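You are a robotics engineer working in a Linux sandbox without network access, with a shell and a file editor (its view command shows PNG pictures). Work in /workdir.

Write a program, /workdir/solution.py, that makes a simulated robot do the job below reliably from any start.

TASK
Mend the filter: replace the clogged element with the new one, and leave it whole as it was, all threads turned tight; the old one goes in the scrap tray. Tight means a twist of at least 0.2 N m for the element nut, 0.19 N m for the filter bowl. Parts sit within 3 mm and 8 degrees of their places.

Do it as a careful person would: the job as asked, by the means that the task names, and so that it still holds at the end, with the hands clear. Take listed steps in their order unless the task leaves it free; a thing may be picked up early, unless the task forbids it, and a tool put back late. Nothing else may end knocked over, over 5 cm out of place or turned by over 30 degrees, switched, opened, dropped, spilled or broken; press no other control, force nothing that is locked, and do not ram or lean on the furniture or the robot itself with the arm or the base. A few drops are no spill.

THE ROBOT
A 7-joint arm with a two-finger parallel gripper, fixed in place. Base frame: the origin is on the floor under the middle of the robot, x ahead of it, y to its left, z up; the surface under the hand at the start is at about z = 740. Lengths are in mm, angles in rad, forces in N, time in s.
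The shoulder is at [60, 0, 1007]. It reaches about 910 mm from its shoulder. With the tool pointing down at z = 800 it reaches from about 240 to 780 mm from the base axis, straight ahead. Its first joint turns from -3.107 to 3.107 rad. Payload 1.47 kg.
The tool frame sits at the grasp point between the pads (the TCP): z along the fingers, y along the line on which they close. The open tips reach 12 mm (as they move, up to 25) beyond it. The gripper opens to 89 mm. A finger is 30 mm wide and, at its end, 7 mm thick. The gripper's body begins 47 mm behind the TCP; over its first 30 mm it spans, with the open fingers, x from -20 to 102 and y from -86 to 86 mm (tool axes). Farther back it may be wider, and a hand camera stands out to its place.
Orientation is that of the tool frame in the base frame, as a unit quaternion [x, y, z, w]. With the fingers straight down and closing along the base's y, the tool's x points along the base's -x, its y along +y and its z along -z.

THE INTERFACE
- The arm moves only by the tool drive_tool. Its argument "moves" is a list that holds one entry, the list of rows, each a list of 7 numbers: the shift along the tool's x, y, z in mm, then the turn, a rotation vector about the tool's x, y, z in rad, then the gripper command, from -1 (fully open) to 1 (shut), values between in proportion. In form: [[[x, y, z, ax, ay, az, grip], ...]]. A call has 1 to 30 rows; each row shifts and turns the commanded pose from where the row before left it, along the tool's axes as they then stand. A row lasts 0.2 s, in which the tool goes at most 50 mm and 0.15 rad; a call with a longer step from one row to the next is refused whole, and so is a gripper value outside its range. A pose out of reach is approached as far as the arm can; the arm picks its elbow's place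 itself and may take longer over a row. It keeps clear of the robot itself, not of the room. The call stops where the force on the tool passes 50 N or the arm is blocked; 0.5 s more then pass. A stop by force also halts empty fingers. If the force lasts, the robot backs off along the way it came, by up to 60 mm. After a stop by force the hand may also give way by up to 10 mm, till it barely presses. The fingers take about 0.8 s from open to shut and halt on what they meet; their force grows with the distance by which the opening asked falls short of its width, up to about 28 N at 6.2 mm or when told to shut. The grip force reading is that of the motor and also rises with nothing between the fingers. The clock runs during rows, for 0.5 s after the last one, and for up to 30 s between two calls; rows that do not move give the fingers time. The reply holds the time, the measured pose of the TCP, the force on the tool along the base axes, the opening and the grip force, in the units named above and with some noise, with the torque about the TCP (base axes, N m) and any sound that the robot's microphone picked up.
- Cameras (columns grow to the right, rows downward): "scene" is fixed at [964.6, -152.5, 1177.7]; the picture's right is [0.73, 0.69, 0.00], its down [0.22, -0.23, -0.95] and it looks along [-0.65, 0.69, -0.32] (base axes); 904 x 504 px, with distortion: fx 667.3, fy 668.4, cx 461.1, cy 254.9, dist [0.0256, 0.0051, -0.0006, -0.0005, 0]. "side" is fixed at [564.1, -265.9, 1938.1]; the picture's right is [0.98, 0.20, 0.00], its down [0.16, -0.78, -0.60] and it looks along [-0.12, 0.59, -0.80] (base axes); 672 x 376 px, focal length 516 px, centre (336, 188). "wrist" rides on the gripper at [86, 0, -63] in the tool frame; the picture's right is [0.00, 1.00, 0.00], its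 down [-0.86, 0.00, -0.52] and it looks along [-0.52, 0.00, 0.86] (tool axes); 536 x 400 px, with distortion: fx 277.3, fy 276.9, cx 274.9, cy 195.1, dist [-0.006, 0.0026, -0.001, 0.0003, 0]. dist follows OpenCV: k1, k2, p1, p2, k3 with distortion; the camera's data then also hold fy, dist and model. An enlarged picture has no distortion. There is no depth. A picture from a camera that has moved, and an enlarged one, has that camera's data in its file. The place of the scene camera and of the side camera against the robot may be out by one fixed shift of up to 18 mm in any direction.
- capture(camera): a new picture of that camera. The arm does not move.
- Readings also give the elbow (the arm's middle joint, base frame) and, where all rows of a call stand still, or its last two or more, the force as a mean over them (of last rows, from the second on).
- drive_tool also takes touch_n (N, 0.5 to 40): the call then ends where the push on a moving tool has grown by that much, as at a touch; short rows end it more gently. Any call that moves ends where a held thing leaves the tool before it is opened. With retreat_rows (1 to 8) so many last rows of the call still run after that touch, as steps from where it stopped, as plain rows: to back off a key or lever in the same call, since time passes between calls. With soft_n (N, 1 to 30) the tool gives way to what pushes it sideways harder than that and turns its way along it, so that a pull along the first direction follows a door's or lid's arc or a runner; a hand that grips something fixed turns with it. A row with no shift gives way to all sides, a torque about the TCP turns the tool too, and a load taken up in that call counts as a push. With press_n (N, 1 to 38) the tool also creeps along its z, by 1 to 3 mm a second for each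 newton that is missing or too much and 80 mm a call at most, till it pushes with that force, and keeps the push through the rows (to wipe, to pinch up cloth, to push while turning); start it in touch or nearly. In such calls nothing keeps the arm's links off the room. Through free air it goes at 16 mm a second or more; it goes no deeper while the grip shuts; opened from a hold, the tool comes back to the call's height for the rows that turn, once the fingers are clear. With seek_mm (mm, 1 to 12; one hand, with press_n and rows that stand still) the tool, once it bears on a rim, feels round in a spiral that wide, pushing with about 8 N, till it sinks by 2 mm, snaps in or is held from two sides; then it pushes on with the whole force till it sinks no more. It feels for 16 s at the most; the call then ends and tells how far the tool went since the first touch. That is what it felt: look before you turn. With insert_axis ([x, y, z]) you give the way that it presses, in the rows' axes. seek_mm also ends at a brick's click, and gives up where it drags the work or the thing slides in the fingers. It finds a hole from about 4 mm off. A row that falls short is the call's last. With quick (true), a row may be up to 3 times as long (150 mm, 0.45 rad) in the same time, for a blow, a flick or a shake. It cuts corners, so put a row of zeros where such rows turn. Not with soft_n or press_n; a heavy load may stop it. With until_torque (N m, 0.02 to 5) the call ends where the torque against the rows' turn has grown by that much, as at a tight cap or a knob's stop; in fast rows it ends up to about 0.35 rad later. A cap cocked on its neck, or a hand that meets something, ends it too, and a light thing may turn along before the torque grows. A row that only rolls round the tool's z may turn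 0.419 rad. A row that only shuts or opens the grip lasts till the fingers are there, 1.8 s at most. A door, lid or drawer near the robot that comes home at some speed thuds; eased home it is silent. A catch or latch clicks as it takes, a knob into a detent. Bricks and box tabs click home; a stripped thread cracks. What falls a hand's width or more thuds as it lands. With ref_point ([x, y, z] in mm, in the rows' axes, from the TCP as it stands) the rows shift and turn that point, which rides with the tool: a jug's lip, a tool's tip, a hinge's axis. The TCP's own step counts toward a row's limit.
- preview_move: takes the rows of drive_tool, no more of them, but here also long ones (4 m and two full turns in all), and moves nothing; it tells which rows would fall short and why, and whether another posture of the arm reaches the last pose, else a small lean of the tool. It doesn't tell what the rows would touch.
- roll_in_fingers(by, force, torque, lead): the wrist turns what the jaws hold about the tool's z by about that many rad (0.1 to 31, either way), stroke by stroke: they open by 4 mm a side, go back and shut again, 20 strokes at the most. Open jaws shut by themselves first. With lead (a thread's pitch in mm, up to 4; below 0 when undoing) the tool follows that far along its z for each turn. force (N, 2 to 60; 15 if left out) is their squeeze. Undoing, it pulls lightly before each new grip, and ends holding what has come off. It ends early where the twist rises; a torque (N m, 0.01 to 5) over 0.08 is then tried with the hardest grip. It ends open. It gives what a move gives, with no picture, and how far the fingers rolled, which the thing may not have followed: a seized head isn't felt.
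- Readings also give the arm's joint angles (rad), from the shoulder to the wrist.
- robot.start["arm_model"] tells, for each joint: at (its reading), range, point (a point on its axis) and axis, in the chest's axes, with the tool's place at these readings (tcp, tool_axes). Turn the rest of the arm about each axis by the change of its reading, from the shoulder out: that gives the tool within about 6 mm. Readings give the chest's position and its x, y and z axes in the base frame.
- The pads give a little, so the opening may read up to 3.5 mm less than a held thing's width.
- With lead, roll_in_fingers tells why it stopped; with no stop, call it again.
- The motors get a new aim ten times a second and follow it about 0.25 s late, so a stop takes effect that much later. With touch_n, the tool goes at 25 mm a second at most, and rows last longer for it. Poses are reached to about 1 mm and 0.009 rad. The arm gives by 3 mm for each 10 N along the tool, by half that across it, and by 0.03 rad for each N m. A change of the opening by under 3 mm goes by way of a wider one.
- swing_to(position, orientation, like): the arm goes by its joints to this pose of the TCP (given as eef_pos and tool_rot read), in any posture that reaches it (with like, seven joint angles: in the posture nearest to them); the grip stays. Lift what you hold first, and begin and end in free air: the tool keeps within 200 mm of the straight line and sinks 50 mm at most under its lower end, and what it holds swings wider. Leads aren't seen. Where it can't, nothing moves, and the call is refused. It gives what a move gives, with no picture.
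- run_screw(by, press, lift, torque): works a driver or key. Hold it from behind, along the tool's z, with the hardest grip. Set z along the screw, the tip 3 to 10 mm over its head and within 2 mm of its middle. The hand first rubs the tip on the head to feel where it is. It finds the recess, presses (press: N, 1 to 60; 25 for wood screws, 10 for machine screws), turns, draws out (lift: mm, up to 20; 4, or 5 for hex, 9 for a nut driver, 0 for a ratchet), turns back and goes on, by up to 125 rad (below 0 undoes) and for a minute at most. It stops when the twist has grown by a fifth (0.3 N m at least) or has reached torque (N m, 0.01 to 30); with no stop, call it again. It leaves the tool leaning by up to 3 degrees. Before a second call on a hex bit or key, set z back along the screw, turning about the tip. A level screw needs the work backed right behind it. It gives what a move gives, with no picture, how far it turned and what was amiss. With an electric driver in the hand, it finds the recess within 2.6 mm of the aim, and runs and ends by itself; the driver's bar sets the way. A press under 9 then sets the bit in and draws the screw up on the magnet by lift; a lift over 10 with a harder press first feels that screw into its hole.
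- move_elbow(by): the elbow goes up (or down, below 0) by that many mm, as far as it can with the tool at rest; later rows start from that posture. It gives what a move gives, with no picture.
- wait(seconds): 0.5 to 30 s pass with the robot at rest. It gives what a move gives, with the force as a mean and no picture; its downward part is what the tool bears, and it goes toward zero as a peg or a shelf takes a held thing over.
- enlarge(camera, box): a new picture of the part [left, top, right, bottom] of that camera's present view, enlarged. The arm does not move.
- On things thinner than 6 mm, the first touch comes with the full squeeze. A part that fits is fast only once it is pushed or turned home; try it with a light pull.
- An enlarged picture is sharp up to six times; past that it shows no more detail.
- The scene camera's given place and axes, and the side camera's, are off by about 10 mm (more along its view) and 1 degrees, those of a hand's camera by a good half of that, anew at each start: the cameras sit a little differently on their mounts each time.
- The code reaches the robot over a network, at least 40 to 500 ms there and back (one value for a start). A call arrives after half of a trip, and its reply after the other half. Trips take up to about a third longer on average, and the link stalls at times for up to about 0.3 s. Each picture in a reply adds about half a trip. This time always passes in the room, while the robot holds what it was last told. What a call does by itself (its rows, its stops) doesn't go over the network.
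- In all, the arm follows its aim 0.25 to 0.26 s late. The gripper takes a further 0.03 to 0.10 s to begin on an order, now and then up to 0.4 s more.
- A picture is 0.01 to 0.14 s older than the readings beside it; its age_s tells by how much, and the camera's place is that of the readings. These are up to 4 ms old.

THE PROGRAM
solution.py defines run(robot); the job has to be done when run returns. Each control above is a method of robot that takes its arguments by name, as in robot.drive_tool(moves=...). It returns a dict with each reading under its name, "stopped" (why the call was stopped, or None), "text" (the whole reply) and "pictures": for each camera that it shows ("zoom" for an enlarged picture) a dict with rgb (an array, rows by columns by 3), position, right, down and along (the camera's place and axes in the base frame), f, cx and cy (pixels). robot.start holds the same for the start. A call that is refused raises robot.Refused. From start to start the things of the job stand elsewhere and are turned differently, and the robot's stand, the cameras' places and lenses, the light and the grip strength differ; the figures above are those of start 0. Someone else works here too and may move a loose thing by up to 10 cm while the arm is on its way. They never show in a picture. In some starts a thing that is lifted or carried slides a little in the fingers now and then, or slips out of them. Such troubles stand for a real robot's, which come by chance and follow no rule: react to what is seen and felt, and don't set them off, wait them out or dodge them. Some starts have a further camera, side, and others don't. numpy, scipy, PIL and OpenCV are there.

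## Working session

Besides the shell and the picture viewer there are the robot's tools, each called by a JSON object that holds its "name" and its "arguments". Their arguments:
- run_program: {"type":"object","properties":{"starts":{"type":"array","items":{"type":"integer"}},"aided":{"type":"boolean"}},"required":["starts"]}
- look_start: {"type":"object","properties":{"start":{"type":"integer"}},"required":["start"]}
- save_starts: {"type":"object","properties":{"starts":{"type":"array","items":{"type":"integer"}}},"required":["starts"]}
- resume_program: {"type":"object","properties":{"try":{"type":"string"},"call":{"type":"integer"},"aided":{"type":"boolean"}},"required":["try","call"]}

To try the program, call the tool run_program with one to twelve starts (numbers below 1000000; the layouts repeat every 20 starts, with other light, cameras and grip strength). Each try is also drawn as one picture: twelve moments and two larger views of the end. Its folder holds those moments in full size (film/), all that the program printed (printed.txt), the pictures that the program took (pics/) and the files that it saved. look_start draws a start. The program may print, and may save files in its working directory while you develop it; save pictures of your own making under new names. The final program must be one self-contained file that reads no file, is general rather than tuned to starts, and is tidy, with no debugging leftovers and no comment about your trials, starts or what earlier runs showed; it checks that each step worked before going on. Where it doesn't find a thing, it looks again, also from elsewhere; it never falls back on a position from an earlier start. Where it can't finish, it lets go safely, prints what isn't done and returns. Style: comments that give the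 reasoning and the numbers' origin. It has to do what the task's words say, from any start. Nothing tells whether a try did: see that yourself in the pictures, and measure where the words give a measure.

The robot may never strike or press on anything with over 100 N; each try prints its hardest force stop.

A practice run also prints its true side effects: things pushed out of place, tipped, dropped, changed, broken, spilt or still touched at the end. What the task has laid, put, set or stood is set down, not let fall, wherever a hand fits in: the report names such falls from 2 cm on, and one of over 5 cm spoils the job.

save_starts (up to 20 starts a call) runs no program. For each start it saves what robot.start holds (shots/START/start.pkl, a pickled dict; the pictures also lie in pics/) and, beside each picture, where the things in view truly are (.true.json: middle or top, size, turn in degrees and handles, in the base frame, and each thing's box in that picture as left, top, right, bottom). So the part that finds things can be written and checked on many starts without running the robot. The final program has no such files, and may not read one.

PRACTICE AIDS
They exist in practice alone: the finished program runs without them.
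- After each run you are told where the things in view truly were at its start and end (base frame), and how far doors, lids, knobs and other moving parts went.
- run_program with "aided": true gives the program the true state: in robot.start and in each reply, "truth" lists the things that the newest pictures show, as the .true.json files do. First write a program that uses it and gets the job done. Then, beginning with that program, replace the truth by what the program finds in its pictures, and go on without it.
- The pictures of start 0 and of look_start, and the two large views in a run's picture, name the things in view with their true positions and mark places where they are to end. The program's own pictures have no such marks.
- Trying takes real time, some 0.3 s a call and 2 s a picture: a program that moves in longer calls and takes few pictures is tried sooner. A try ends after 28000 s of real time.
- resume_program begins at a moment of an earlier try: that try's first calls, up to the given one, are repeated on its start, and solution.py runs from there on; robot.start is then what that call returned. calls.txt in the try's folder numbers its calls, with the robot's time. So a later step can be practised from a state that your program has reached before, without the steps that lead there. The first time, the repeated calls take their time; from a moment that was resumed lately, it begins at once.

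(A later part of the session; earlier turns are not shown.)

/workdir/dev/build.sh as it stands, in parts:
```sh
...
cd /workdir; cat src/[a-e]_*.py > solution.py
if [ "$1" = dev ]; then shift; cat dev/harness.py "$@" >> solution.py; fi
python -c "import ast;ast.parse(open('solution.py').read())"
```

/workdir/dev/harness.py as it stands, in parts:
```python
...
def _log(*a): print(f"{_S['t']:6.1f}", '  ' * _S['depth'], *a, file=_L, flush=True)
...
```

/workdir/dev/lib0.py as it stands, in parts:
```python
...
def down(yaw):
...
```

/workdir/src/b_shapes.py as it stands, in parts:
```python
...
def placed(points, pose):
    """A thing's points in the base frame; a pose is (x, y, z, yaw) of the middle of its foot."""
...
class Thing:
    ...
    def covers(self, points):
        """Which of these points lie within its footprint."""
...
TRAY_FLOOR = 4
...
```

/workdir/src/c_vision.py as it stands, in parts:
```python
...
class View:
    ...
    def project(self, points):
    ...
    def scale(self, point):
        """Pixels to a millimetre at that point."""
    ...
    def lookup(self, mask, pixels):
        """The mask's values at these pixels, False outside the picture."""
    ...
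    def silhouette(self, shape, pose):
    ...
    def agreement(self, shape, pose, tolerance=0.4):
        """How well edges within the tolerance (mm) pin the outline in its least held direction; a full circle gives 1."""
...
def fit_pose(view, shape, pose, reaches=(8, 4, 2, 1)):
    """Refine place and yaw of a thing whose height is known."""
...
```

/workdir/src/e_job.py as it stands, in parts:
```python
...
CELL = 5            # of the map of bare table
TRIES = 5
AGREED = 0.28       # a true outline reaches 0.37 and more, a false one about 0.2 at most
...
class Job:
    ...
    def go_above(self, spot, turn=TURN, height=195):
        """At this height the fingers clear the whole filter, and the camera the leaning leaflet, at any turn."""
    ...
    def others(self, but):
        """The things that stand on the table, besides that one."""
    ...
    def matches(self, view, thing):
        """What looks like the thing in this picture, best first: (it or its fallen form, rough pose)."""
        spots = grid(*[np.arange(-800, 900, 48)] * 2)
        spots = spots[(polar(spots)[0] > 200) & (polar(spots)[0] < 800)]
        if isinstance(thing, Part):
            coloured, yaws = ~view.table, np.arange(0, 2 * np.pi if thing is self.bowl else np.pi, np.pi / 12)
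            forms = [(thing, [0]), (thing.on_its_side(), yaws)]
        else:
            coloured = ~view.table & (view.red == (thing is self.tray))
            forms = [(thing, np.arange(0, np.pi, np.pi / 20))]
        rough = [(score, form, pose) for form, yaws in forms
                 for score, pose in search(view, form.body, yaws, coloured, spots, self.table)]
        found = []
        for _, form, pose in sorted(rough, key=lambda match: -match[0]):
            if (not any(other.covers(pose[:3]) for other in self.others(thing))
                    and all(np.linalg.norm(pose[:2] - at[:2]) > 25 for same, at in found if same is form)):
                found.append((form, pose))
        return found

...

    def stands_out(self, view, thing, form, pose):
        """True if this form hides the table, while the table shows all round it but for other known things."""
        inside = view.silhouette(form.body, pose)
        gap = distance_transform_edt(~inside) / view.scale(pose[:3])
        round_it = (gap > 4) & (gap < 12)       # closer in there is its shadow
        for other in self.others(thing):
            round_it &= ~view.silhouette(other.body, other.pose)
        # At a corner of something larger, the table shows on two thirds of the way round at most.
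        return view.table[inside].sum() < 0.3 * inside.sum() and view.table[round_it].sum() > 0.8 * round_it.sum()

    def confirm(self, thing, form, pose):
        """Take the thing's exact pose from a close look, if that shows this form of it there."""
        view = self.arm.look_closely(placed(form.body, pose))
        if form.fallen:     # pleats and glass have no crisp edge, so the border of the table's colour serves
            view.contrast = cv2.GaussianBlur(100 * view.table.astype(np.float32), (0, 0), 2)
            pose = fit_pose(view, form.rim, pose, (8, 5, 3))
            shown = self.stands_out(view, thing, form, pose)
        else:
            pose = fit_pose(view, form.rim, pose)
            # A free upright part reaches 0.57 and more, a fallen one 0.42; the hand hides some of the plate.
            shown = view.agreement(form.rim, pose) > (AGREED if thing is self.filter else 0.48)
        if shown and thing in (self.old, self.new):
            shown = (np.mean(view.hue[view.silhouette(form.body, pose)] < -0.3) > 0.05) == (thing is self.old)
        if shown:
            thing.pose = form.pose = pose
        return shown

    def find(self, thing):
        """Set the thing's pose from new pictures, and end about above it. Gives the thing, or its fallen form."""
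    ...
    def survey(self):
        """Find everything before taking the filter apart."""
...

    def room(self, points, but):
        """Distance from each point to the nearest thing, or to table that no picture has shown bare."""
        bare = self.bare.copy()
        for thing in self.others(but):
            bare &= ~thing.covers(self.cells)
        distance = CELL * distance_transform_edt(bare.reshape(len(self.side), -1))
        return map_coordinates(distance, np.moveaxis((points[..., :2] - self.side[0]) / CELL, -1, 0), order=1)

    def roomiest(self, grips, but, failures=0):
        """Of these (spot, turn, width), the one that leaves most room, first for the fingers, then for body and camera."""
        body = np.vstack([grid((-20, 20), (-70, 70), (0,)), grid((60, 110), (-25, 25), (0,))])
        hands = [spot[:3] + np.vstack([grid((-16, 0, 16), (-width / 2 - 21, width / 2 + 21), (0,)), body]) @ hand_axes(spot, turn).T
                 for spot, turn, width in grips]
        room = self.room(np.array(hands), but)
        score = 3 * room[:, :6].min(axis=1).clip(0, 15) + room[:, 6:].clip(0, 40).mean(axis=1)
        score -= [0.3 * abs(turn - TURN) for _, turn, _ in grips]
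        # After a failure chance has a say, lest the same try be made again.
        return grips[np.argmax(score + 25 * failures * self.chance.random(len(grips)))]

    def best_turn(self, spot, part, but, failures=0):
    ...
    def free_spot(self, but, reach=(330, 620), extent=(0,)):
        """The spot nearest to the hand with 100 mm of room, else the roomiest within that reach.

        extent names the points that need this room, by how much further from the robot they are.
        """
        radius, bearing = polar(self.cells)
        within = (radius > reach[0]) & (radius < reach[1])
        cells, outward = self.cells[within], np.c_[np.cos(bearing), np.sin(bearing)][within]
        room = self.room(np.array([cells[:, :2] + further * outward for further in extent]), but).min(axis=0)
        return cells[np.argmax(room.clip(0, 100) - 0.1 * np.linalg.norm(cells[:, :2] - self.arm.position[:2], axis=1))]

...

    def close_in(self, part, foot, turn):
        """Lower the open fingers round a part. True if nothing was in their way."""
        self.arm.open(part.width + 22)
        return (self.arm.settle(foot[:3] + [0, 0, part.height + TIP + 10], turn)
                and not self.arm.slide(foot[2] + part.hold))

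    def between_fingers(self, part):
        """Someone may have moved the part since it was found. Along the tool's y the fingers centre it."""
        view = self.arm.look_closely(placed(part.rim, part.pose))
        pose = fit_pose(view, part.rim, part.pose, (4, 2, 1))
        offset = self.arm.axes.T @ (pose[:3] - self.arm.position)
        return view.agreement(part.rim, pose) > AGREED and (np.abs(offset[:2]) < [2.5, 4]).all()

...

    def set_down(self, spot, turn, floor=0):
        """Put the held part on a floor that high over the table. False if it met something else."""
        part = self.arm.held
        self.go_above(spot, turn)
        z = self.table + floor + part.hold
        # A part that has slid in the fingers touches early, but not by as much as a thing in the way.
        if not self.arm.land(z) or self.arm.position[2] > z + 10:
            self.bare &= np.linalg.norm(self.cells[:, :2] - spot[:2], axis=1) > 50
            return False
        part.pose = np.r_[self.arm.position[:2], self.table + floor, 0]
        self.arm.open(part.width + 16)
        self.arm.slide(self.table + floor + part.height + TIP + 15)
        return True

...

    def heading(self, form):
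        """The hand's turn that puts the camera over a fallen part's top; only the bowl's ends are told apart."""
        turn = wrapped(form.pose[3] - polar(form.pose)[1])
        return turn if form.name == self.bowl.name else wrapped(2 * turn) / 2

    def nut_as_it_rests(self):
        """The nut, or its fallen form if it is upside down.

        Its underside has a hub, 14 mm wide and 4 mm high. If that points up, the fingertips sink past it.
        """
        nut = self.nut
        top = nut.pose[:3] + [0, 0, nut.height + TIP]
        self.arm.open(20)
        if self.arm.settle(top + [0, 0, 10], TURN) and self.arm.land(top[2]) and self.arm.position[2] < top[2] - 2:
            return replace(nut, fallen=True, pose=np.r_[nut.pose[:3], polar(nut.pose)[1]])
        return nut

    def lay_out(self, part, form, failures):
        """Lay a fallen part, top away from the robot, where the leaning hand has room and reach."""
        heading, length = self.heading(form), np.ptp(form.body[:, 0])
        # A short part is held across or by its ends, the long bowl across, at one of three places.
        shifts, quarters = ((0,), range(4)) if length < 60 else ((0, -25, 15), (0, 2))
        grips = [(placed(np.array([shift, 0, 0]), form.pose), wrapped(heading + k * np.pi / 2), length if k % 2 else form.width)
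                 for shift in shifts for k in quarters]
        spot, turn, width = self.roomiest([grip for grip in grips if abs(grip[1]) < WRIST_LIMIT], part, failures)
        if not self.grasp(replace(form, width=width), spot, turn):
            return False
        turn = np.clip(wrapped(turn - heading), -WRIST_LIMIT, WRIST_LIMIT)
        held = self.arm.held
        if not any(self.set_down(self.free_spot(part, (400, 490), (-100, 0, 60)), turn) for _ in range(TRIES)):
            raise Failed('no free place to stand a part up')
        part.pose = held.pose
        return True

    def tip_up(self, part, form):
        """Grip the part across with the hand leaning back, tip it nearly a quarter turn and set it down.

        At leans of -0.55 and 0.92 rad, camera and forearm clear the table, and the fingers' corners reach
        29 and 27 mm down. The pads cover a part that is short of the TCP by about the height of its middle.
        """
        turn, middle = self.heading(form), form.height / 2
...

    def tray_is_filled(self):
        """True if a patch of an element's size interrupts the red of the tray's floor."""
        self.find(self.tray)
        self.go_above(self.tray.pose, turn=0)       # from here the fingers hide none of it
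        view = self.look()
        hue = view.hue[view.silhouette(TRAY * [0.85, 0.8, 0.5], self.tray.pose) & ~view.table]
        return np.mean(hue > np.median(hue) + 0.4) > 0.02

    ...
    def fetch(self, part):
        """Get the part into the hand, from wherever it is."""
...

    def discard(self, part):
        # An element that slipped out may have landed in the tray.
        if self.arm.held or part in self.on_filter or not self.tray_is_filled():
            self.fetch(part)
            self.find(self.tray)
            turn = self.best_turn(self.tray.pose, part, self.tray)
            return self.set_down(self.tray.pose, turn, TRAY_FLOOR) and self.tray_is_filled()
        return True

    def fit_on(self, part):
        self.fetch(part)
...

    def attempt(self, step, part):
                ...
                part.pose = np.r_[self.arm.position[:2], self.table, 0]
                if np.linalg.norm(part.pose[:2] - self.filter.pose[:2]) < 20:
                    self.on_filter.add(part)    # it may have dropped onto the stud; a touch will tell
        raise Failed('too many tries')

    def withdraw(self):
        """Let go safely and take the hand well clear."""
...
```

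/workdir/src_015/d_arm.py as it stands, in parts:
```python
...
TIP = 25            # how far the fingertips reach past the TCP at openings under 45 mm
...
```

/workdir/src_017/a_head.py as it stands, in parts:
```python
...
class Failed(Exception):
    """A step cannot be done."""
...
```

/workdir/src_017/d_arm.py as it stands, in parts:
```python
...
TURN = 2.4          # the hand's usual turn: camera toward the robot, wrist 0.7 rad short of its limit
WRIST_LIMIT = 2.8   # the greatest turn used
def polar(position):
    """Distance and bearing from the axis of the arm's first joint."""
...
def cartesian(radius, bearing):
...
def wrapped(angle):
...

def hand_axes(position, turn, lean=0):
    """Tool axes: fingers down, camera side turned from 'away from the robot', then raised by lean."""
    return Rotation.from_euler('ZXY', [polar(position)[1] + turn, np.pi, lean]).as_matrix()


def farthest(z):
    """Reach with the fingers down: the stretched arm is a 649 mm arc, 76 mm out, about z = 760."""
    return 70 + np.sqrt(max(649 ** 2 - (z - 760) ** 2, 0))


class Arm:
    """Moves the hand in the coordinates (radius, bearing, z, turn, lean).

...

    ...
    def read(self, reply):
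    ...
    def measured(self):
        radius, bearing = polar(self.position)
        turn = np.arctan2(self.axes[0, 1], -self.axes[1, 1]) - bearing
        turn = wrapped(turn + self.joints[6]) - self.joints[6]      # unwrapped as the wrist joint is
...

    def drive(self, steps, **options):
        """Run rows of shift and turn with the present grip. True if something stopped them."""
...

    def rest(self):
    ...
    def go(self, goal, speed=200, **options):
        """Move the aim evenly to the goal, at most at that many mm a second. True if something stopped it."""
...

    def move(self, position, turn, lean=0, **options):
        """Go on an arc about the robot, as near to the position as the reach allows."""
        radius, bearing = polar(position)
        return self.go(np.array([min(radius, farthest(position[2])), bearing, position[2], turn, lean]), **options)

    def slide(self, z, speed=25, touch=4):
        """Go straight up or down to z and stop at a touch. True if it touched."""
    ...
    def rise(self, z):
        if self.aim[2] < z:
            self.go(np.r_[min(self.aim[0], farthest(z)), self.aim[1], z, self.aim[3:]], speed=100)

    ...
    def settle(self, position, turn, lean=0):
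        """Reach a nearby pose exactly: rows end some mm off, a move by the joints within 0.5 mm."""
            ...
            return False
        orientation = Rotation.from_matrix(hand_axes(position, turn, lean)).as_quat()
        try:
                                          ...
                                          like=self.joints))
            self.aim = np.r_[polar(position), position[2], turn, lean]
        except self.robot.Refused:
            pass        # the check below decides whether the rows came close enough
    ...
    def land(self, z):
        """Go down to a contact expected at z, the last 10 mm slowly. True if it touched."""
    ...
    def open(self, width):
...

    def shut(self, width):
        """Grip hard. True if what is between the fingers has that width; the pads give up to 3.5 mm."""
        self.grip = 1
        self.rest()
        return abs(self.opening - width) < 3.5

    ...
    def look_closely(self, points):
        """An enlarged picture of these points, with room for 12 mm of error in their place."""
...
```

View /workdir/dev/m.png

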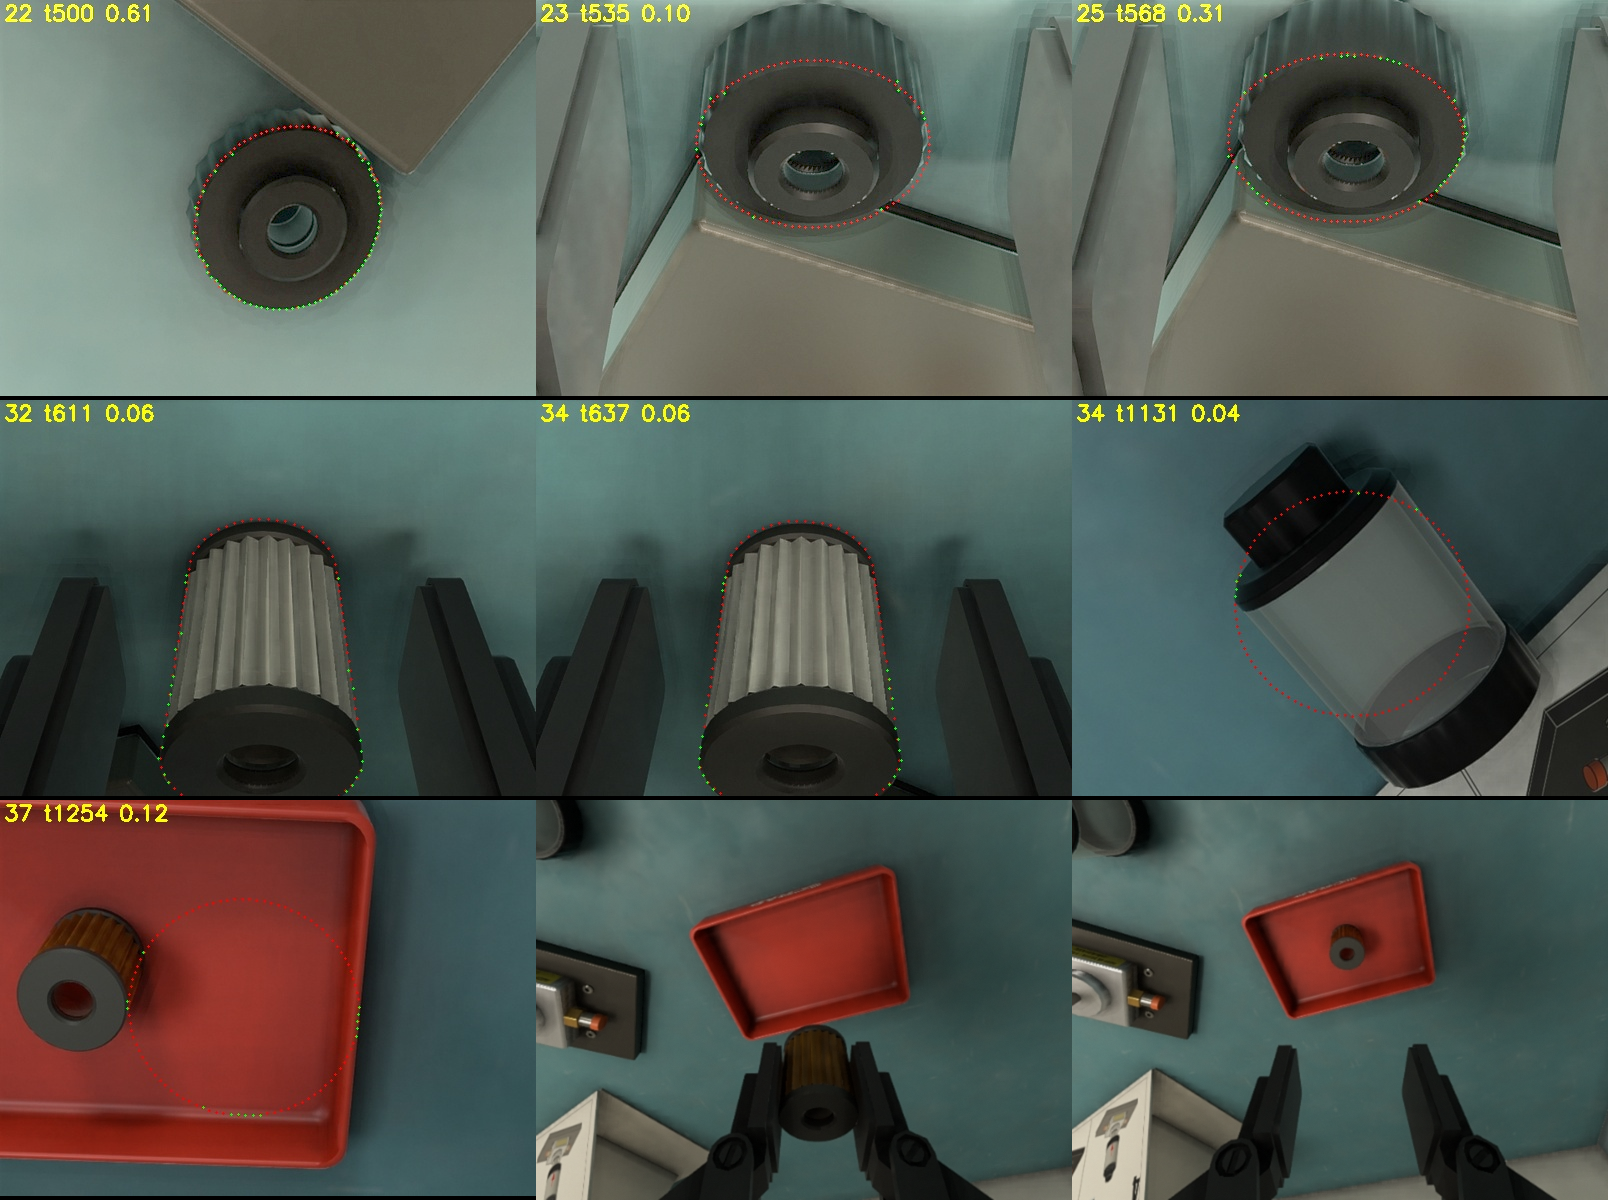

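```bash
cd /workdir; python - <<'EOF'
def sub(path, old, new):
    s=open(path).read(); assert s.count(old)==1,(path,old[:60],s.count(old)); open(path,'w').write(s.replace(old,new))
def between(path, start, end, new):
    s=open(path).read(); a=s.index(start); b=s.index(end,a); open(path,'w').write(s[:a]+new+s[b:])
D='src/d_arm.py'; E='src/e_job.py'
between(D,"def hand_axes(","class Arm:",'''def hand_axes(position, turn, lean=0):
    """Tool axes: fingers down, camera side turned from 'away from the robot', then the fingers swung outward by lean."""
    return Rotation.from_euler('ZYZ', [polar(position)[1], -lean, turn]).as_matrix() * [1, -1, -1]


def lean_to_reach(position):
    """With the fingers down, the stretched arm is a 649 mm arc, 70 mm out, about z = 760; a radian of lean adds 220 mm."""
    farthest = 70 + np.sqrt(max(649 ** 2 - (position[2] - 760) ** 2, 0))
    return np.clip((polar(position)[0] - farthest) / 220, 0, 0.6)


''')
between(D,"        turn = np.arctan2(self.axes[0, 1]","    def drive(",'''        lean, _, turn = (Rotation.from_euler('z', -bearing) * Rotation.from_matrix(self.axes * [1, -1, -1])).as_euler('YXZ')
        turn = wrapped(turn + self.joints[6]) - self.joints[6]      # unwrapped as the wrist joint is
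        return np.array([radius, bearing, self.position[2], turn, -lean])

''')
between(D,"    def move(self","    def slide(",'''    def move(self, position, turn, lean=0, **options):
        """Go on an arc about the robot. The hand leans as asked, or else as its reach needs."""
        return self.go(np.r_[polar(position), position[2], turn, lean or lean_to_reach(position)], **options)

''')
sub(D,"self.go(np.r_[min(self.aim[0], farthest(z)), self.aim[1], z, self.aim[3:]], speed=100)","self.move(np.r_[cartesian(*self.aim[:2]), z], self.aim[3], speed=100)")
sub(D,"hand_axes(position, turn, lean)).as_quat()","hand_axes(position, *self.aim[3:])).as_quat()")
sub(D,"""            self.aim = np.r_[polar(position), position[2], turn, lean]
""","")
sub(D,'''    def shut(self, width):
        """Grip hard. True if what is between the fingers has that width; the pads give up to 3.5 mm."""
        self.grip = 1
        self.rest()
        return abs(self.opening - width) < 3.5''','''    def shut(self, width, tolerance=3.5):
        """Grip hard. True if what is between the fingers has that width; the pads give up to 3.5 mm."""
        self.grip = 1
        self.rest()
        return abs(self.opening - width) < tolerance''')

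sub(E,"""        found = []
        for _, form, pose in sorted(rough, key=lambda match: -match[0]):
            if (not any(other.covers(pose[:3]) for other in self.others(thing))
""","""        others = self.others(thing) if isinstance(thing, Part) else []
        found = []
        for _, form, pose in sorted(rough, key=lambda match: -match[0]):
            if (not any(other.covers(pose[:3]) for other in others)
""")
sub(E,"(polar(spots)[0] < 800)]","(polar(spots)[0] < 840)]")
between(E,"    def stands_out(self","    def confirm(self",'''    def stands_out(self, view, thing, form, pose):
        """True if this form hides the table, while the table shows round it."""
        gap = distance_transform_edt(~view.silhouette(form.body, pose)) / view.scale(pose[:3])
        ring = (gap > 4) & (gap < 12)       # closer in there is its shadow
        for other in self.others(thing):
            ring &= ~view.silhouette(other.body, other.pose)
        pixels = view.project(self.cells + [0, 0, self.table])
        inside, ring, table, red = (view.lookup(mask, pixels) for mask in (gap == 0, ring, view.table, view.red))
        # Where it hides what was free table, it has come there since, perhaps up against something.
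        free = self.free(thing)
        if (inside & free).sum() > 0.6 * inside.sum():
            ring &= free
        # At a corner of something larger, the table shows on two thirds of the way round at most.
        return ((inside & (table | red & (thing is not self.old))).sum() < 0.3 * inside.sum()
                and (ring & table).sum() > 0.8 * ring.sum())

''')
between(E,"    def room(self","        distance = CELL *",'''    def free(self, but):
        """The cells that a picture has shown bare, and where nothing has been put since."""
        return self.bare & ~np.any([thing.covers(self.cells) for thing in self.others(but)], axis=0)

    def room(self, points, but):
        """Distance from each point to the nearest cell that isn't free."""
''')
sub(E,"distance_transform_edt(bare.reshape(","distance_transform_edt(self.free(but).reshape(")
sub(E,"""        score -= [0.3 * abs(turn - TURN) for _, turn, _ in grips]
""","""        # A leaning hand should close on a level line.
        score -= [0.3 * abs(turn - TURN) + 100 * lean_to_reach(spot + [0, 0, 0, 0][:len(spot)]) * abs(np.sin(turn)) for spot, turn, _ in grips]
""".replace(" + [0, 0, 0, 0][:len(spot)]",""))
sub(E,"        return cells[np.argmax(room.clip(0, 100) - 0.1 * np.linalg.norm(cells[:, :2] - self.arm.position[:2], axis=1))]",
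"""        way = np.linalg.norm(cells[:, :2] - self.arm.position[:2], axis=1)
        return cells[np.argmax(room.clip(0, 100) - 0.1 * way)] + [0, 0, self.table]""")
between(E,"    def close_in(self","    def set_down(self",'''    def hover(self, part, foot, turn):
        """Bring the open fingers just above a part. True if nothing was in their way."""
        self.arm.open(part.width + 22)
        return self.arm.settle(foot[:3] + [0, 0, part.height + TIP + 10], turn)

    def close_in(self, part, foot, turn):
        """Lower the open fingers round a part. True if nothing was in their way."""
        return self.hover(part, foot, turn) and not self.arm.slide(foot[2] + part.hold)

    def still_there(self, part):
        """Someone may have moved the part since it was found."""
        view = self.arm.look_closely(placed(part.rim, part.pose))
        pose = fit_pose(view, part.rim, part.pose, (4, 2, 1))
        return view.agreement(part.rim, pose) > AGREED and np.linalg.norm(pose[:2] - part.pose[:2]) < 3

    def grasp(self, part, turn):
        """Take hold of an upright part that was just found, on its axis. True if it is in the hand."""
        self.go_above(part.pose, turn)
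        if self.hover(part, part.pose, turn) and self.still_there(part) and not self.arm.slide(part.pose[2] + part.hold):
            if self.arm.shut(part.width):
                self.arm.held = part
                return True
            self.arm.open(part.width + 22)
        return False

''')
between(E,"    def heading(self","    def tray_is_filled(self",'''    def heading(self, form):
        """The hand's turn that puts the camera over a fallen part's top; only the bowl's ends are told apart."""
        turn = wrapped(form.pose[3] - polar(form.pose)[1])
        return turn if form.name == self.bowl.name else wrapped(2 * turn) / 2

    def nut_as_it_rests(self):
        """The nut, or its fallen form if it is upside down.

        Its underside has a hub, 14 mm wide and 4 mm high. If that points up, the fingertips sink past it.
        """
        nut = self.nut
        top = nut.pose[:3] + [0, 0, nut.height + TIP]
        self.arm.open(21)
        if self.arm.settle(top + [0, 0, 10], TURN) and self.arm.land(top[2]) and self.arm.position[2] < top[2] - 2:
            return replace(nut, fallen=True, pose=np.r_[nut.pose[:3], polar(nut.pose)[1]])
        return nut

    def lay_out(self, part, form, failures):
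        """Move a part into the open, where the leaning hand has room and reach; if it lies, top away from the robot."""
        heading, length = self.heading(form), np.ptp(form.body[:, 0])
        # Upright it is held from any side; lying it is held across or, if short enough, by its ends.
        if not form.fallen:
            ways = [(angle, form.width) for angle in np.arange(0, np.pi, np.pi / 8)]
        else:
            ways = [(0, form.width)] + [(np.pi / 2, length)] * int(length < 60)
        # Holding it off its middle keeps the fingers clear of what it may have come to rest against.
        grips = [(form.pose[:3] + shift * length * hand_axes(form.pose, turn)[:, 0], turn, width)
                 for angle, width in ways for turn in wrapped(heading + angle + np.array([0, np.pi]))
                 for shift in (0, 0.2, -0.2) if abs(turn) < WRIST_LIMIT]
        spot, turn, width = self.roomiest(grips, part, failures)
        held = replace(form, width=width)
        self.go_above(spot, turn)
        self.close_in(held, spot, turn)
        if self.arm.position[2] > spot[2] + held.hold + 5:      # a leaning finger's corner touches that much early
            return False
        if not self.arm.shut(width, tolerance=5.5):
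            self.arm.open(width + 22)
            return False
        self.arm.held = held
        turn = np.clip(wrapped(turn - heading), -WRIST_LIMIT, WRIST_LIMIT)
        if not any(self.set_down(self.free_spot(part, (400, 490), (-100, 0, 60)), turn) for _ in range(TRIES)):
            raise Failed('no free place to lay a part out')
        part.pose = held.pose
        return True

    def tip_up(self, part, form):
        """Grip the part across with the hand leaning back, tip it nearly a quarter turn and set it down.

        At leans of -0.55 and 0.92 rad, camera and forearm clear the table, and the fingers' corners reach
        29 and 27 mm down. The pads cover a part that is short of the TCP by about the height of its middle.
        """
        middle, outward = form.height / 2, hand_axes(form.pose, 0)[:, 0]
        short = min(middle, 12)
        above = form.pose[:3] + short * outward + [0, 0, 110]
        self.go_above(above, 0)
        self.arm.open(form.width + 22)
        if self.arm.settle(above, 0, -0.55) and not self.arm.slide(self.table + 31.5) and self.arm.shut(form.width):
            self.arm.held = form
            self.arm.slide(above[2])
            self.arm.move(above, 0, 0.92, touch_n=8)
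            self.arm.land(self.table + max(np.ptp(form.body[:, 0]) / 2 + short, 27))
            part.pose = np.r_[(above + (31.5 - middle) * outward)[:2], self.table, 0]
        self.arm.open(form.width + 16)
        self.arm.slide(above[2] + 50)
        self.arm.move(above + [0, 0, 50], 0)

    def pick_up(self, part):
        """Get a part on the table into the hand, upright; an awkward one is first moved into the open."""
        laid, failures = np.full(2, np.inf), 0
        for _ in range(3 * TRIES):
            form = self.find(part)
            in_the_open = np.linalg.norm(form.pose[:2] - laid) < 70
            either_way_up = form is self.nut and part in self.dropped
            if either_way_up and in_the_open:
                form = self.nut_as_it_rests()
            if form.fallen:
                ready = in_the_open and abs(self.heading(form)) < 0.35
            else:
                ready = in_the_open or not (either_way_up or failures > 1 or lean_to_reach(part.pose[:3] + [0, 0, 130]))
            if ready and form.fallen:
                self.tip_up(part, form)
            elif ready and self.grasp(part, self.best_turn(part.pose, part, part, failures)):
                return
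            elif not ready and self.lay_out(part, form, failures):
                laid, failures = part.pose[:2], 0
            else:
                failures += 1
        raise Failed(f'the {part.name} could not be picked up')

''')
between(E,"    def discard(self","    def fit_on(self",'''    def discard(self, part):
        if part in self.dropped and not self.arm.held and self.tray_is_filled():
            self.on_filter.discard(part)    # it has slipped out over the tray
            return True
        self.fetch(part)
        self.find(self.tray)
        turn = self.best_turn(self.tray.pose, part, self.tray)
        return self.set_down(self.tray.pose, turn, TRAY_FLOOR) and self.tray_is_filled()

''')
sub(E,"""                if np.linalg.norm(part.pose[:2] - self.filter.pose[:2]) < 20:
                    self.on_filter.add(part)    # it may have dropped onto the stud; a touch will tell
""","""                self.on_filter.add(part)    # it may have dropped onto the stud; a touch will tell
""")
H='dev/harness.py'; s=open(H).read()
s=s.replace("between_fingers","still_there")
open(H,'w').write(s)
EOF
cat > dev/x4.py <<'EOF'

import os
def _experiment(robot):
    # practice: let the part go at a random moment of a carry to or from the filter, then recover it
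    job = Job(robot); arm = job.arm; T = _S['truth']
    k = int(os.getcwd().split('start')[-1]); rng = np.random.default_rng(k)
    job.survey()
    part = [job.nut, job.new, job.bowl, job.nut, job.old][k % 5]
    job.attempt(job.remove, job.bowl)
    if part is not job.bowl: job.attempt(job.remove, job.nut)
    if part is job.new: job.attempt(job.discard, job.old)
    def get(p): job.fetch(p); return True
    for n in range(6):
        try: job.attempt(get, part)
        except Failed as e: print('drop', n - 1, 'NOT recovered:', e); break
        if n: print('drop', n - 1, 'recovered', _S['t']); robot.capture(camera='scene'); print('   in hand', T[part.name]['tilt'], T[part.name]['centre'] - arm.position)
        if n == 5: break
        a = rng.uniform(-np.pi, np.pi); u = np.array([np.cos(a), np.sin(a)]); d = rng.uniform(5, 130); sgn = rng.choice([-1, 1]); v = rng.uniform(40, 200)
        at = job.filter.pose[:2] + d * u; turn = rng.uniform(-2.4, 2.4)
        try:
            job.go_above(at - sgn * u * v * 0.6, turn)
            step = np.r_[arm.axes.T @ np.r_[sgn * u * v * 0.2, 0], 0, 0, 0].tolist(); g = 1 - 2 * (part.width + 12) / 89
            arm.read(robot.drive_tool(moves=[[step + [1.]] * 2 + [step + [g]] * 3 + [[0.] * 6 + [g]] * 6])); arm.aim = arm.measured(); arm.grip = g; arm.held = None
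        except Slipped: print('real slip')
        job.dropped.add(part); job.on_filter.add(part); part.pose = np.r_[arm.position[:2], job.table, 0]
        robot.wait(seconds=2); robot.capture(camera='scene'); _S['truth'].pop(part.name, None); r = robot.capture(camera='scene'); robot.capture(camera='wrist')
        t = T.get(part.name); own = lambda p: placed((np.r_[p[:2], 0] - np.r_[job.filter.pose[:2], 0])[None], np.r_[0, 0, 0, -job.filter.pose[3]])[0, :2].round()
        print('drop', n, part.name, 'from', own(at), 'v', int(v * sgn), '->', t and (own(t['centre']), t['centre'][2] - 740, t['tilt'], 'radius', int(polar(np.array(t['centre']))[0])), _S['t'])
        _log('DROPPED', t)
        if part is job.old and job.tray_is_filled(): print('in tray'); break
    job.withdraw()
EOF
dev/build.sh dev dev/x4.py; python - <<'EOF'
src=''.join(open(f).read() for f in sorted(__import__('glob').glob('/workdir/src/[a-e]_*.py'))); exec(src)
p=np.array([400,300,800.])
print(np.abs(hand_axes(p,1.1)-Rotation.from_euler('ZXY',[polar(p)[1]+1.1,np.pi,0]).as_matrix()).max(), np.abs(hand_axes(p,0,.7)-Rotation.from_euler('ZXY',[polar(p)[1],np.pi,.7]).as_matrix()).max())
a=Arm.__new__(Arm); a.position=p; a.axes=hand_axes(p,2.6,.4); a.joints=[0]*6+[-2.5]; print(a.measured())
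EOF
```

```text
1.6653345369377348e-16 1.1102230246251565e-16
[4.53431362e+02 7.22979353e-01 8.00000000e+02 2.60000000e+00
 4.00000000e-01]
```

{"name": "run_program", "arguments": {"starts": [30,31,32,33,34,35,36,37,38,39], "aided": true}}

```text
start 30: the program ran to its end; ended at 1059 s after 397 calls; force stops 1, the hardest at 50 N; side effects: none; picture: runs/019_start30/film.png
truly, at the start (base frame, mm): filter head middle [490.0, 518.0, 787.0], turned 0.0 degrees; new element middle [643.0, 334.0, 759.0], turned -60.0 degrees; element nut middle [490.0, 518.0, 829.0], turned 0.0 degrees; filter bowl middle [490.0, 518.0, 819.0], turned 0.0 degrees; clogged element middle [490.0, 518.0, 803.0], turned 0.0 degrees; scrap tray top [346.0, 684.0, 744.0], turned -45.0 degrees
truly, at the end (base frame, mm): filter head middle [491.0, 519.0, 787.0], turned 0.0 degrees; new element middle [643.0, 334.0, 759.0], turned -60.0 degrees; element nut middle [543.0, 551.0, 767.0], turned -121.0 degrees; filter bowl middle [490.0, 366.0, 785.0], turned 167.0 degrees; clogged element middle [491.0, 519.0, 803.0], turned 0.0 degrees; scrap tray top [346.0, 684.0, 744.0], turned -45.0 degrees
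drop 0 element nut from [ -6. -58.] v -134 -> (array([ -5., -68.]), 7.0, 0, 'radius', 621) 590.3
drop 0 recovered 715.6
   in hand 1 [ -0.2   0.2 -18.6]
drop 1 element nut from [-31.  34.] v -57 -> (array([-11., 178.]), 7.0, 0, 'radius', 813) 730.1
drop 1 recovered 848.5
   in hand 4 [ -0.4  -0.1 -19.5]
drop 2 element nut from [31. 20.] v -184 -> (array([52., 32.]), 27.0, 90, 'radius', 732) 863.6
drop 2 NOT recovered: the arm was stopped on its way

start 31: the program ran to its end; ended at 1563 s after 642 calls; force stops 0; side effects: none; picture: runs/019_start31/film.png
truly, at the start (base frame, mm): filter head middle [525.0, 388.0, 787.0], turned -24.0 degrees; new element middle [597.0, 251.0, 759.0], turned 154.0 degrees; element nut middle [525.0, 388.0, 829.0], turned -24.0 degrees; filter bowl middle [525.0, 388.0, 819.0], turned -24.0 degrees; clogged element middle [525.0, 388.0, 803.0], turned -24.0 degrees; scrap tray top [310.0, 578.0, 744.0], turned -45.0 degrees
truly, at the end (base frame, mm): filter head middle [525.0, 388.0, 787.0], turned -24.0 degrees; new element middle [550.0, 145.0, 759.0], turned -118.0 degrees; element nut middle [330.0, 385.0, 747.0], turned -97.0 degrees; filter bowl middle [449.0, 257.0, 785.0], turned 135.0 degrees; clogged element middle [313.0, 577.0, 763.0], turned 146.0 degrees; scrap tray top [310.0, 578.0, 744.0], turned -45.0 degrees; filter leaflet middle [760.0, 493.0, 873.0], turned -59.0 degrees
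drop 0 new element from [13. -3.] v 115 -> (array([216.,  12.]), 15.0, 90, 'radius', 532) 750.4
drop 0 recovered 932.2
   in hand 180 [ -0.7   0.7 -16.9]
drop 1 new element from [9. 7.] v 68 -> (array([-3., -1.]), 63.0, 180, 'radius', 606) 944.1
drop 1 recovered 976.4
   in hand 180 [  4.2  -0.5 -16.6]
drop 2 new element from [-53.  58.] v 152 -> (array([-60., 137.]), 15.0, 90, 'radius', 520) 990.7
drop 2 recovered 1144.0
   in hand 180 [  0.2   1.  -16.7]
drop 3 new element from [-18.   1.] v 85 -> (array([-89.,  98.]), 15.0, 90, 'radius', 570) 1157.7
drop 3 recovered 1314.6
   in hand 0 [  0.2  -0.5 -16.6]
drop 4 new element from [95. 56.] v 122 -> (array([108.,  80.]), 15.0, 90, 'radius', 489) 1326.2
drop 4 recovered 1541.5
   in hand 180 [ -0.1   0.3 -16.7]

start 32: the program ran to its end; ended at 657 s after 301 calls; force stops 0; side effects: none; picture: runs/019_start32/film.png
truly, at the start (base frame, mm): filter head middle [421.0, 418.0, 787.0], turned -81.0 degrees; new element middle [561.0, 214.0, 759.0], turned 92.0 degrees; element nut middle [421.0, 418.0, 829.0], turned -81.0 degrees; filter bowl middle [421.0, 418.0, 819.0], turned -81.0 degrees; clogged element middle [421.0, 418.0, 803.0], turned -81.0 degrees; scrap tray top [275.0, 613.0, 744.0], turned -45.0 degrees
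truly, at the end (base frame, mm): filter head middle [421.0, 418.0, 787.0], turned -81.0 degrees; new element middle [561.0, 214.0, 759.0], turned 92.0 degrees; element nut middle [421.0, 418.0, 829.0], turned -81.0 degrees; filter bowl middle [588.0, 348.0, 768.0], turned -112.0 degrees; clogged element middle [421.0, 418.0, 803.0], turned -81.0 degrees; scrap tray top [275.0, 613.0, 744.0], turned -45.0 degrees; scrap tray middle [275.0, 613.0, 755.0], turned -45.0 degrees; filter leaflet middle [767.0, 481.0, 873.0], turned -24.0 degrees
drop 0 filter bowl from [-57.  51.] v -91 -> (array([-81., 124.]), 28.0, 92, 'radius', 404) 270.9
drop 0 recovered 465.9
   in hand 0 [  0.2   0.7 -56.6]
drop 1 filter bowl from [ 42. 119.] v -147 -> (array([-10., 175.]), 28.0, 92, 'radius', 423) 475.8
drop 1 recovered 619.8
   in hand 0 [  0.3  -0.1 -55.6]
drop 2 filter bowl from [-18. -41.] v 136 -> (array([ -8., -35.]), 104.0, 52, 'radius', 573) 629.3
drop 2 NOT recovered: the filter bowl is no longer between the fingers

start 33: the program ran to its end; ended at 1242 s after 504 calls; force stops 1, the hardest at 50 N; side effects: none; picture: runs/019_start33/film.png
truly, at the start (base frame, mm): filter head middle [425.0, 290.0, 787.0], turned -54.0 degrees; new element middle [511.0, 458.0, 759.0], turned 66.0 degrees; element nut middle [425.0, 290.0, 829.0], turned -54.0 degrees; filter bowl middle [425.0, 290.0, 819.0], turned -54.0 degrees; clogged element middle [425.0, 290.0, 803.0], turned -54.0 degrees; scrap tray top [275.0, 613.0, 744.0], turned -45.0 degrees
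truly, at the end (base frame, mm): filter head middle [425.0, 290.0, 787.0], turned -54.0 degrees; new element middle [511.0, 458.0, 759.0], turned 66.0 degrees; element nut middle [465.0, 287.0, 781.0], turned -120.0 degrees; filter bowl middle [570.0, 350.0, 785.0], turned 50.0 degrees; clogged element middle [425.0, 290.0, 803.0], turned -54.0 degrees; scrap tray middle [275.0, 613.0, 755.0], turned -45.0 degrees
drop 0 element nut from [-63. -42.] v 80 -> (array([-107., -103.]), 13.0, 90, 'radius', 574) 494.8
the element nut slipped out of the fingers
drop 0 recovered 923.0
   in hand 0 [  0.5   1.1 -18.6]
drop 1 element nut from [-99.  -6.] v 126 -> (array([-135.,   50.]), 7.0, 0, 'radius', 430) 935.9
drop 1 recovered 1048.6
   in hand 1 [ -0.3   0.4 -18.7]
drop 2 element nut from [-18. -30.] v 58 -> (array([-25., -31.]), 41.0, 180, 'radius', 496) 1058.1
drop 2 NOT recovered: the arm was stopped on its way

start 34: the program ran to its end; ended at 760 s after 307 calls; force stops 0; side effects: gf old was dropped, not set down; picture: runs/019_start34/film.png
truly, at the start (base frame, mm): filter head middle [414.0, 400.0, 787.0], turned -126.0 degrees; new element middle [564.0, 332.0, 759.0], turned 11.0 degrees; element nut middle [414.0, 400.0, 829.0], turned -126.0 degrees; filter bowl middle [414.0, 400.0, 819.0], turned -126.0 degrees; clogged element middle [414.0, 400.0, 803.0], turned -126.0 degrees; scrap tray top [275.0, 684.0, 744.0], turned -45.0 degrees
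truly, at the end (base frame, mm): filter head middle [414.0, 400.0, 787.0], turned -126.0 degrees; new element middle [564.0, 332.0, 759.0], turned 11.0 degrees; element nut middle [493.0, 241.0, 747.0], turned 96.0 degrees; filter bowl middle [291.0, 490.0, 785.0], turned 78.0 degrees; clogged element middle [289.0, 393.0, 759.0], turned 103.0 degrees; scrap tray top [275.0, 684.0, 744.0], turned -45.0 degrees
drop 0 clogged element from [-69.  91.] v -144 -> (array([-78.,  96.]), 19.0, 0, 'radius', 454) 435.6
drop 0 NOT recovered: the clogged element was not found

start 35: the program ran to its end; ended at 1448 s after 531 calls; force stops 0; side effects: gf nut on the floor; picture: runs/019_start35/film.png
truly, at the start (base frame, mm): filter head middle [437.0, 40.0, 787.0], turned -94.0 degrees; new element middle [505.0, -136.0, 759.0], turned 39.0 degrees; element nut middle [437.0, 40.0, 829.0], turned -94.0 degrees; filter bowl middle [437.0, 40.0, 819.0], turned -94.0 degrees; clogged element middle [437.0, 40.0, 803.0], turned -94.0 degrees; scrap tray top [528.0, 389.0, 744.0], turned -90.0 degrees
truly, at the end (base frame, mm): filter head middle [436.0, 40.0, 787.0], turned -94.0 degrees; new element middle [505.0, -136.0, 759.0], turned 39.0 degrees; filter bowl middle [585.0, 40.0, 785.0], turned 7.0 degrees; clogged element middle [436.0, 40.0, 803.0], turned -94.0 degrees; scrap tray top [528.0, 389.0, 744.0], turned -90.0 degrees
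drop 0 element nut from [-51. -36.] v 191 -> (array([-161., -114.]), 13.0, 90, 'radius', 494) 560.9
the element nut slipped out of the fingers
the element nut slipped out of the fingers
the element nut slipped out of the fingers
the element nut slipped out of the fingers
drop 0 recovered 1053.1
   in hand 2 [  0.7   0.3 -17.2]
drop 1 element nut from [-5. 61.] v 185 -> (array([-484.,  135.]), -733.0, 0, 'radius', 480) 1064.7
drop 1 NOT recovered: the element nut was not found

start 36: the program ran to its end; ended at 929 s after 402 calls; force stops 0; side effects: none; picture: runs/019_start36/film.png
truly, at the start (base frame, mm): filter head middle [423.0, 575.0, 787.0], turned -17.0 degrees; new element middle [531.0, 413.0, 759.0], turned 114.0 degrees; element nut middle [423.0, 575.0, 829.0], turned -17.0 degrees; filter bowl middle [423.0, 575.0, 819.0], turned -17.0 degrees; clogged element middle [423.0, 575.0, 803.0], turned -17.0 degrees; scrap tray top [240.0, 719.0, 744.0], turned -45.0 degrees
truly, at the end (base frame, mm): filter head middle [423.0, 575.0, 787.0], turned -17.0 degrees; new element middle [120.0, 600.0, 755.0], turned -27.0 degrees; element nut middle [249.0, 494.0, 747.0], turned -51.0 degrees; filter bowl middle [380.0, 431.0, 785.0], turned 2.0 degrees; clogged element middle [243.0, 735.0, 763.0], turned -136.0 degrees; scrap tray top [240.0, 719.0, 744.0], turned -45.0 degrees; scrap tray middle [240.0, 719.0, 755.0], turned -45.0 degrees
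drop 0 new element from [ 8. 54.] v -104 -> (array([ 5., 93.]), 15.0, 90, 'radius', 589) 635.6
drop 0 recovered 782.4
   in hand 180 [  0.2   0.4 -17.5]
drop 1 new element from [-67. -26.] v 180 -> (array([-82., -19.]), 29.0, 89, 'radius', 724) 792.3
drop 1 NOT recovered: no free place to lay a part out

start 37: the program ran to its end; ended at 429 s after 192 calls; force stops 0; side effects: gf bowl is still touched; picture: runs/019_start37/film.png
truly, at the start (base frame, mm): filter head middle [581.0, 37.0, 787.0], turned -80.0 degrees; new element middle [561.0, -143.0, 759.0], turned 105.0 degrees; element nut middle [581.0, 37.0, 829.0], turned -80.0 degrees; filter bowl middle [581.0, 37.0, 819.0], turned -80.0 degrees; clogged element middle [581.0, 37.0, 803.0], turned -80.0 degrees; scrap tray top [578.0, 289.0, 744.0], turned -90.0 degrees
truly, at the end (base frame, mm): filter head middle [581.0, 37.0, 787.0], turned -80.0 degrees; new element middle [561.0, -143.0, 759.0], turned 105.0 degrees; element nut middle [581.0, 37.0, 829.0], turned -80.0 degrees; filter bowl middle [347.0, -166.0, 955.0], turned 12.0 degrees; clogged element middle [581.0, 37.0, 803.0], turned -80.0 degrees; scrap tray top [577.0, 290.0, 744.0], turned -90.0 degrees
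drop 0 filter bowl from [ 78. -39.] v -152 -> (array([138., -94.]), 28.0, 92, 'radius', 617) 262.6
drop 0 NOT recovered: no free place to lay a part out

start 38: the program ran to its end; ended at 1680 s after 619 calls; force stops 0; side effects: none; picture: runs/019_start38/film.png
truly, at the start (base frame, mm): filter head middle [587.0, 137.0, 787.0], turned -18.0 degrees; new element middle [500.0, -86.0, 759.0], turned 119.0 degrees; element nut middle [587.0, 137.0, 829.0], turned -18.0 degrees; filter bowl middle [587.0, 137.0, 819.0], turned -18.0 degrees; clogged element middle [587.0, 137.0, 803.0], turned -18.0 degrees; scrap tray top [578.0, 339.0, 744.0], turned -90.0 degrees
truly, at the end (base frame, mm): filter head middle [587.0, 137.0, 787.0], turned -18.0 degrees; new element middle [500.0, -86.0, 759.0], turned 119.0 degrees; element nut middle [646.0, 90.0, 761.0], turned -20.0 degrees; filter bowl middle [600.0, -25.0, 785.0], turned -88.0 degrees; clogged element middle [587.0, 137.0, 803.0], turned -18.0 degrees; scrap tray top [578.0, 339.0, 744.0], turned -90.0 degrees
drop 0 element nut from [-35.  -8.] v -141 -> (array([ -72., -108.]), 7.0, 180, 'radius', 665) 535.3
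drop 0 recovered 758.3
   in hand 4 [  0.7   0.5 -18.9]
drop 1 element nut from [93. 57.] v 119 -> (array([114.,  -1.]), 7.0, 180, 'radius', 452) 771.6
drop 1 recovered 1030.4
   in hand 3 [ -0.1   0.4 -17.7]
drop 2 element nut from [-21.  -4.] v -157 -> (array([-111., -129.]), 7.0, 0, 'radius', 709) 1042.3
drop 2 recovered 1243.3
   in hand 0 [ -0.4   1.3 -19.3]
drop 3 element nut from [-67.  23.] v -103 -> (array([-69.,  27.]), 21.0, 0, 'radius', 592) 1254.7
drop 3 NOT recovered: the element nut was not found

start 39: the program ran to its end; ended at 939 s after 378 calls; force stops 0; side effects: none; picture: runs/019_start39/film.png
truly, at the start (base frame, mm): filter head middle [601.0, -72.0, 787.0], turned -54.0 degrees; new element middle [456.0, -96.0, 759.0], turned 41.0 degrees; element nut middle [601.0, -72.0, 829.0], turned -54.0 degrees; filter bowl middle [601.0, -72.0, 819.0], turned -54.0 degrees; clogged element middle [601.0, -72.0, 803.0], turned -54.0 degrees; scrap tray top [578.0, 239.0, 744.0], turned -90.0 degrees
truly, at the end (base frame, mm): filter head middle [602.0, -72.0, 787.0], turned -54.0 degrees; new element middle [456.0, -96.0, 759.0], turned 41.0 degrees; element nut middle [481.0, 65.0, 747.0], turned 30.0 degrees; filter bowl middle [510.0, -205.0, 785.0], turned 92.0 degrees; clogged element middle [444.0, -325.0, 759.0], turned 109.0 degrees; scrap tray top [578.0, 239.0, 744.0], turned -90.0 degrees
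drop 0 clogged element from [-42. -59.] v 89 -> (array([-38., -85.]), 15.0, 90, 'radius', 636) 495.5
drop 0 NOT recovered: the clogged element was not found
```

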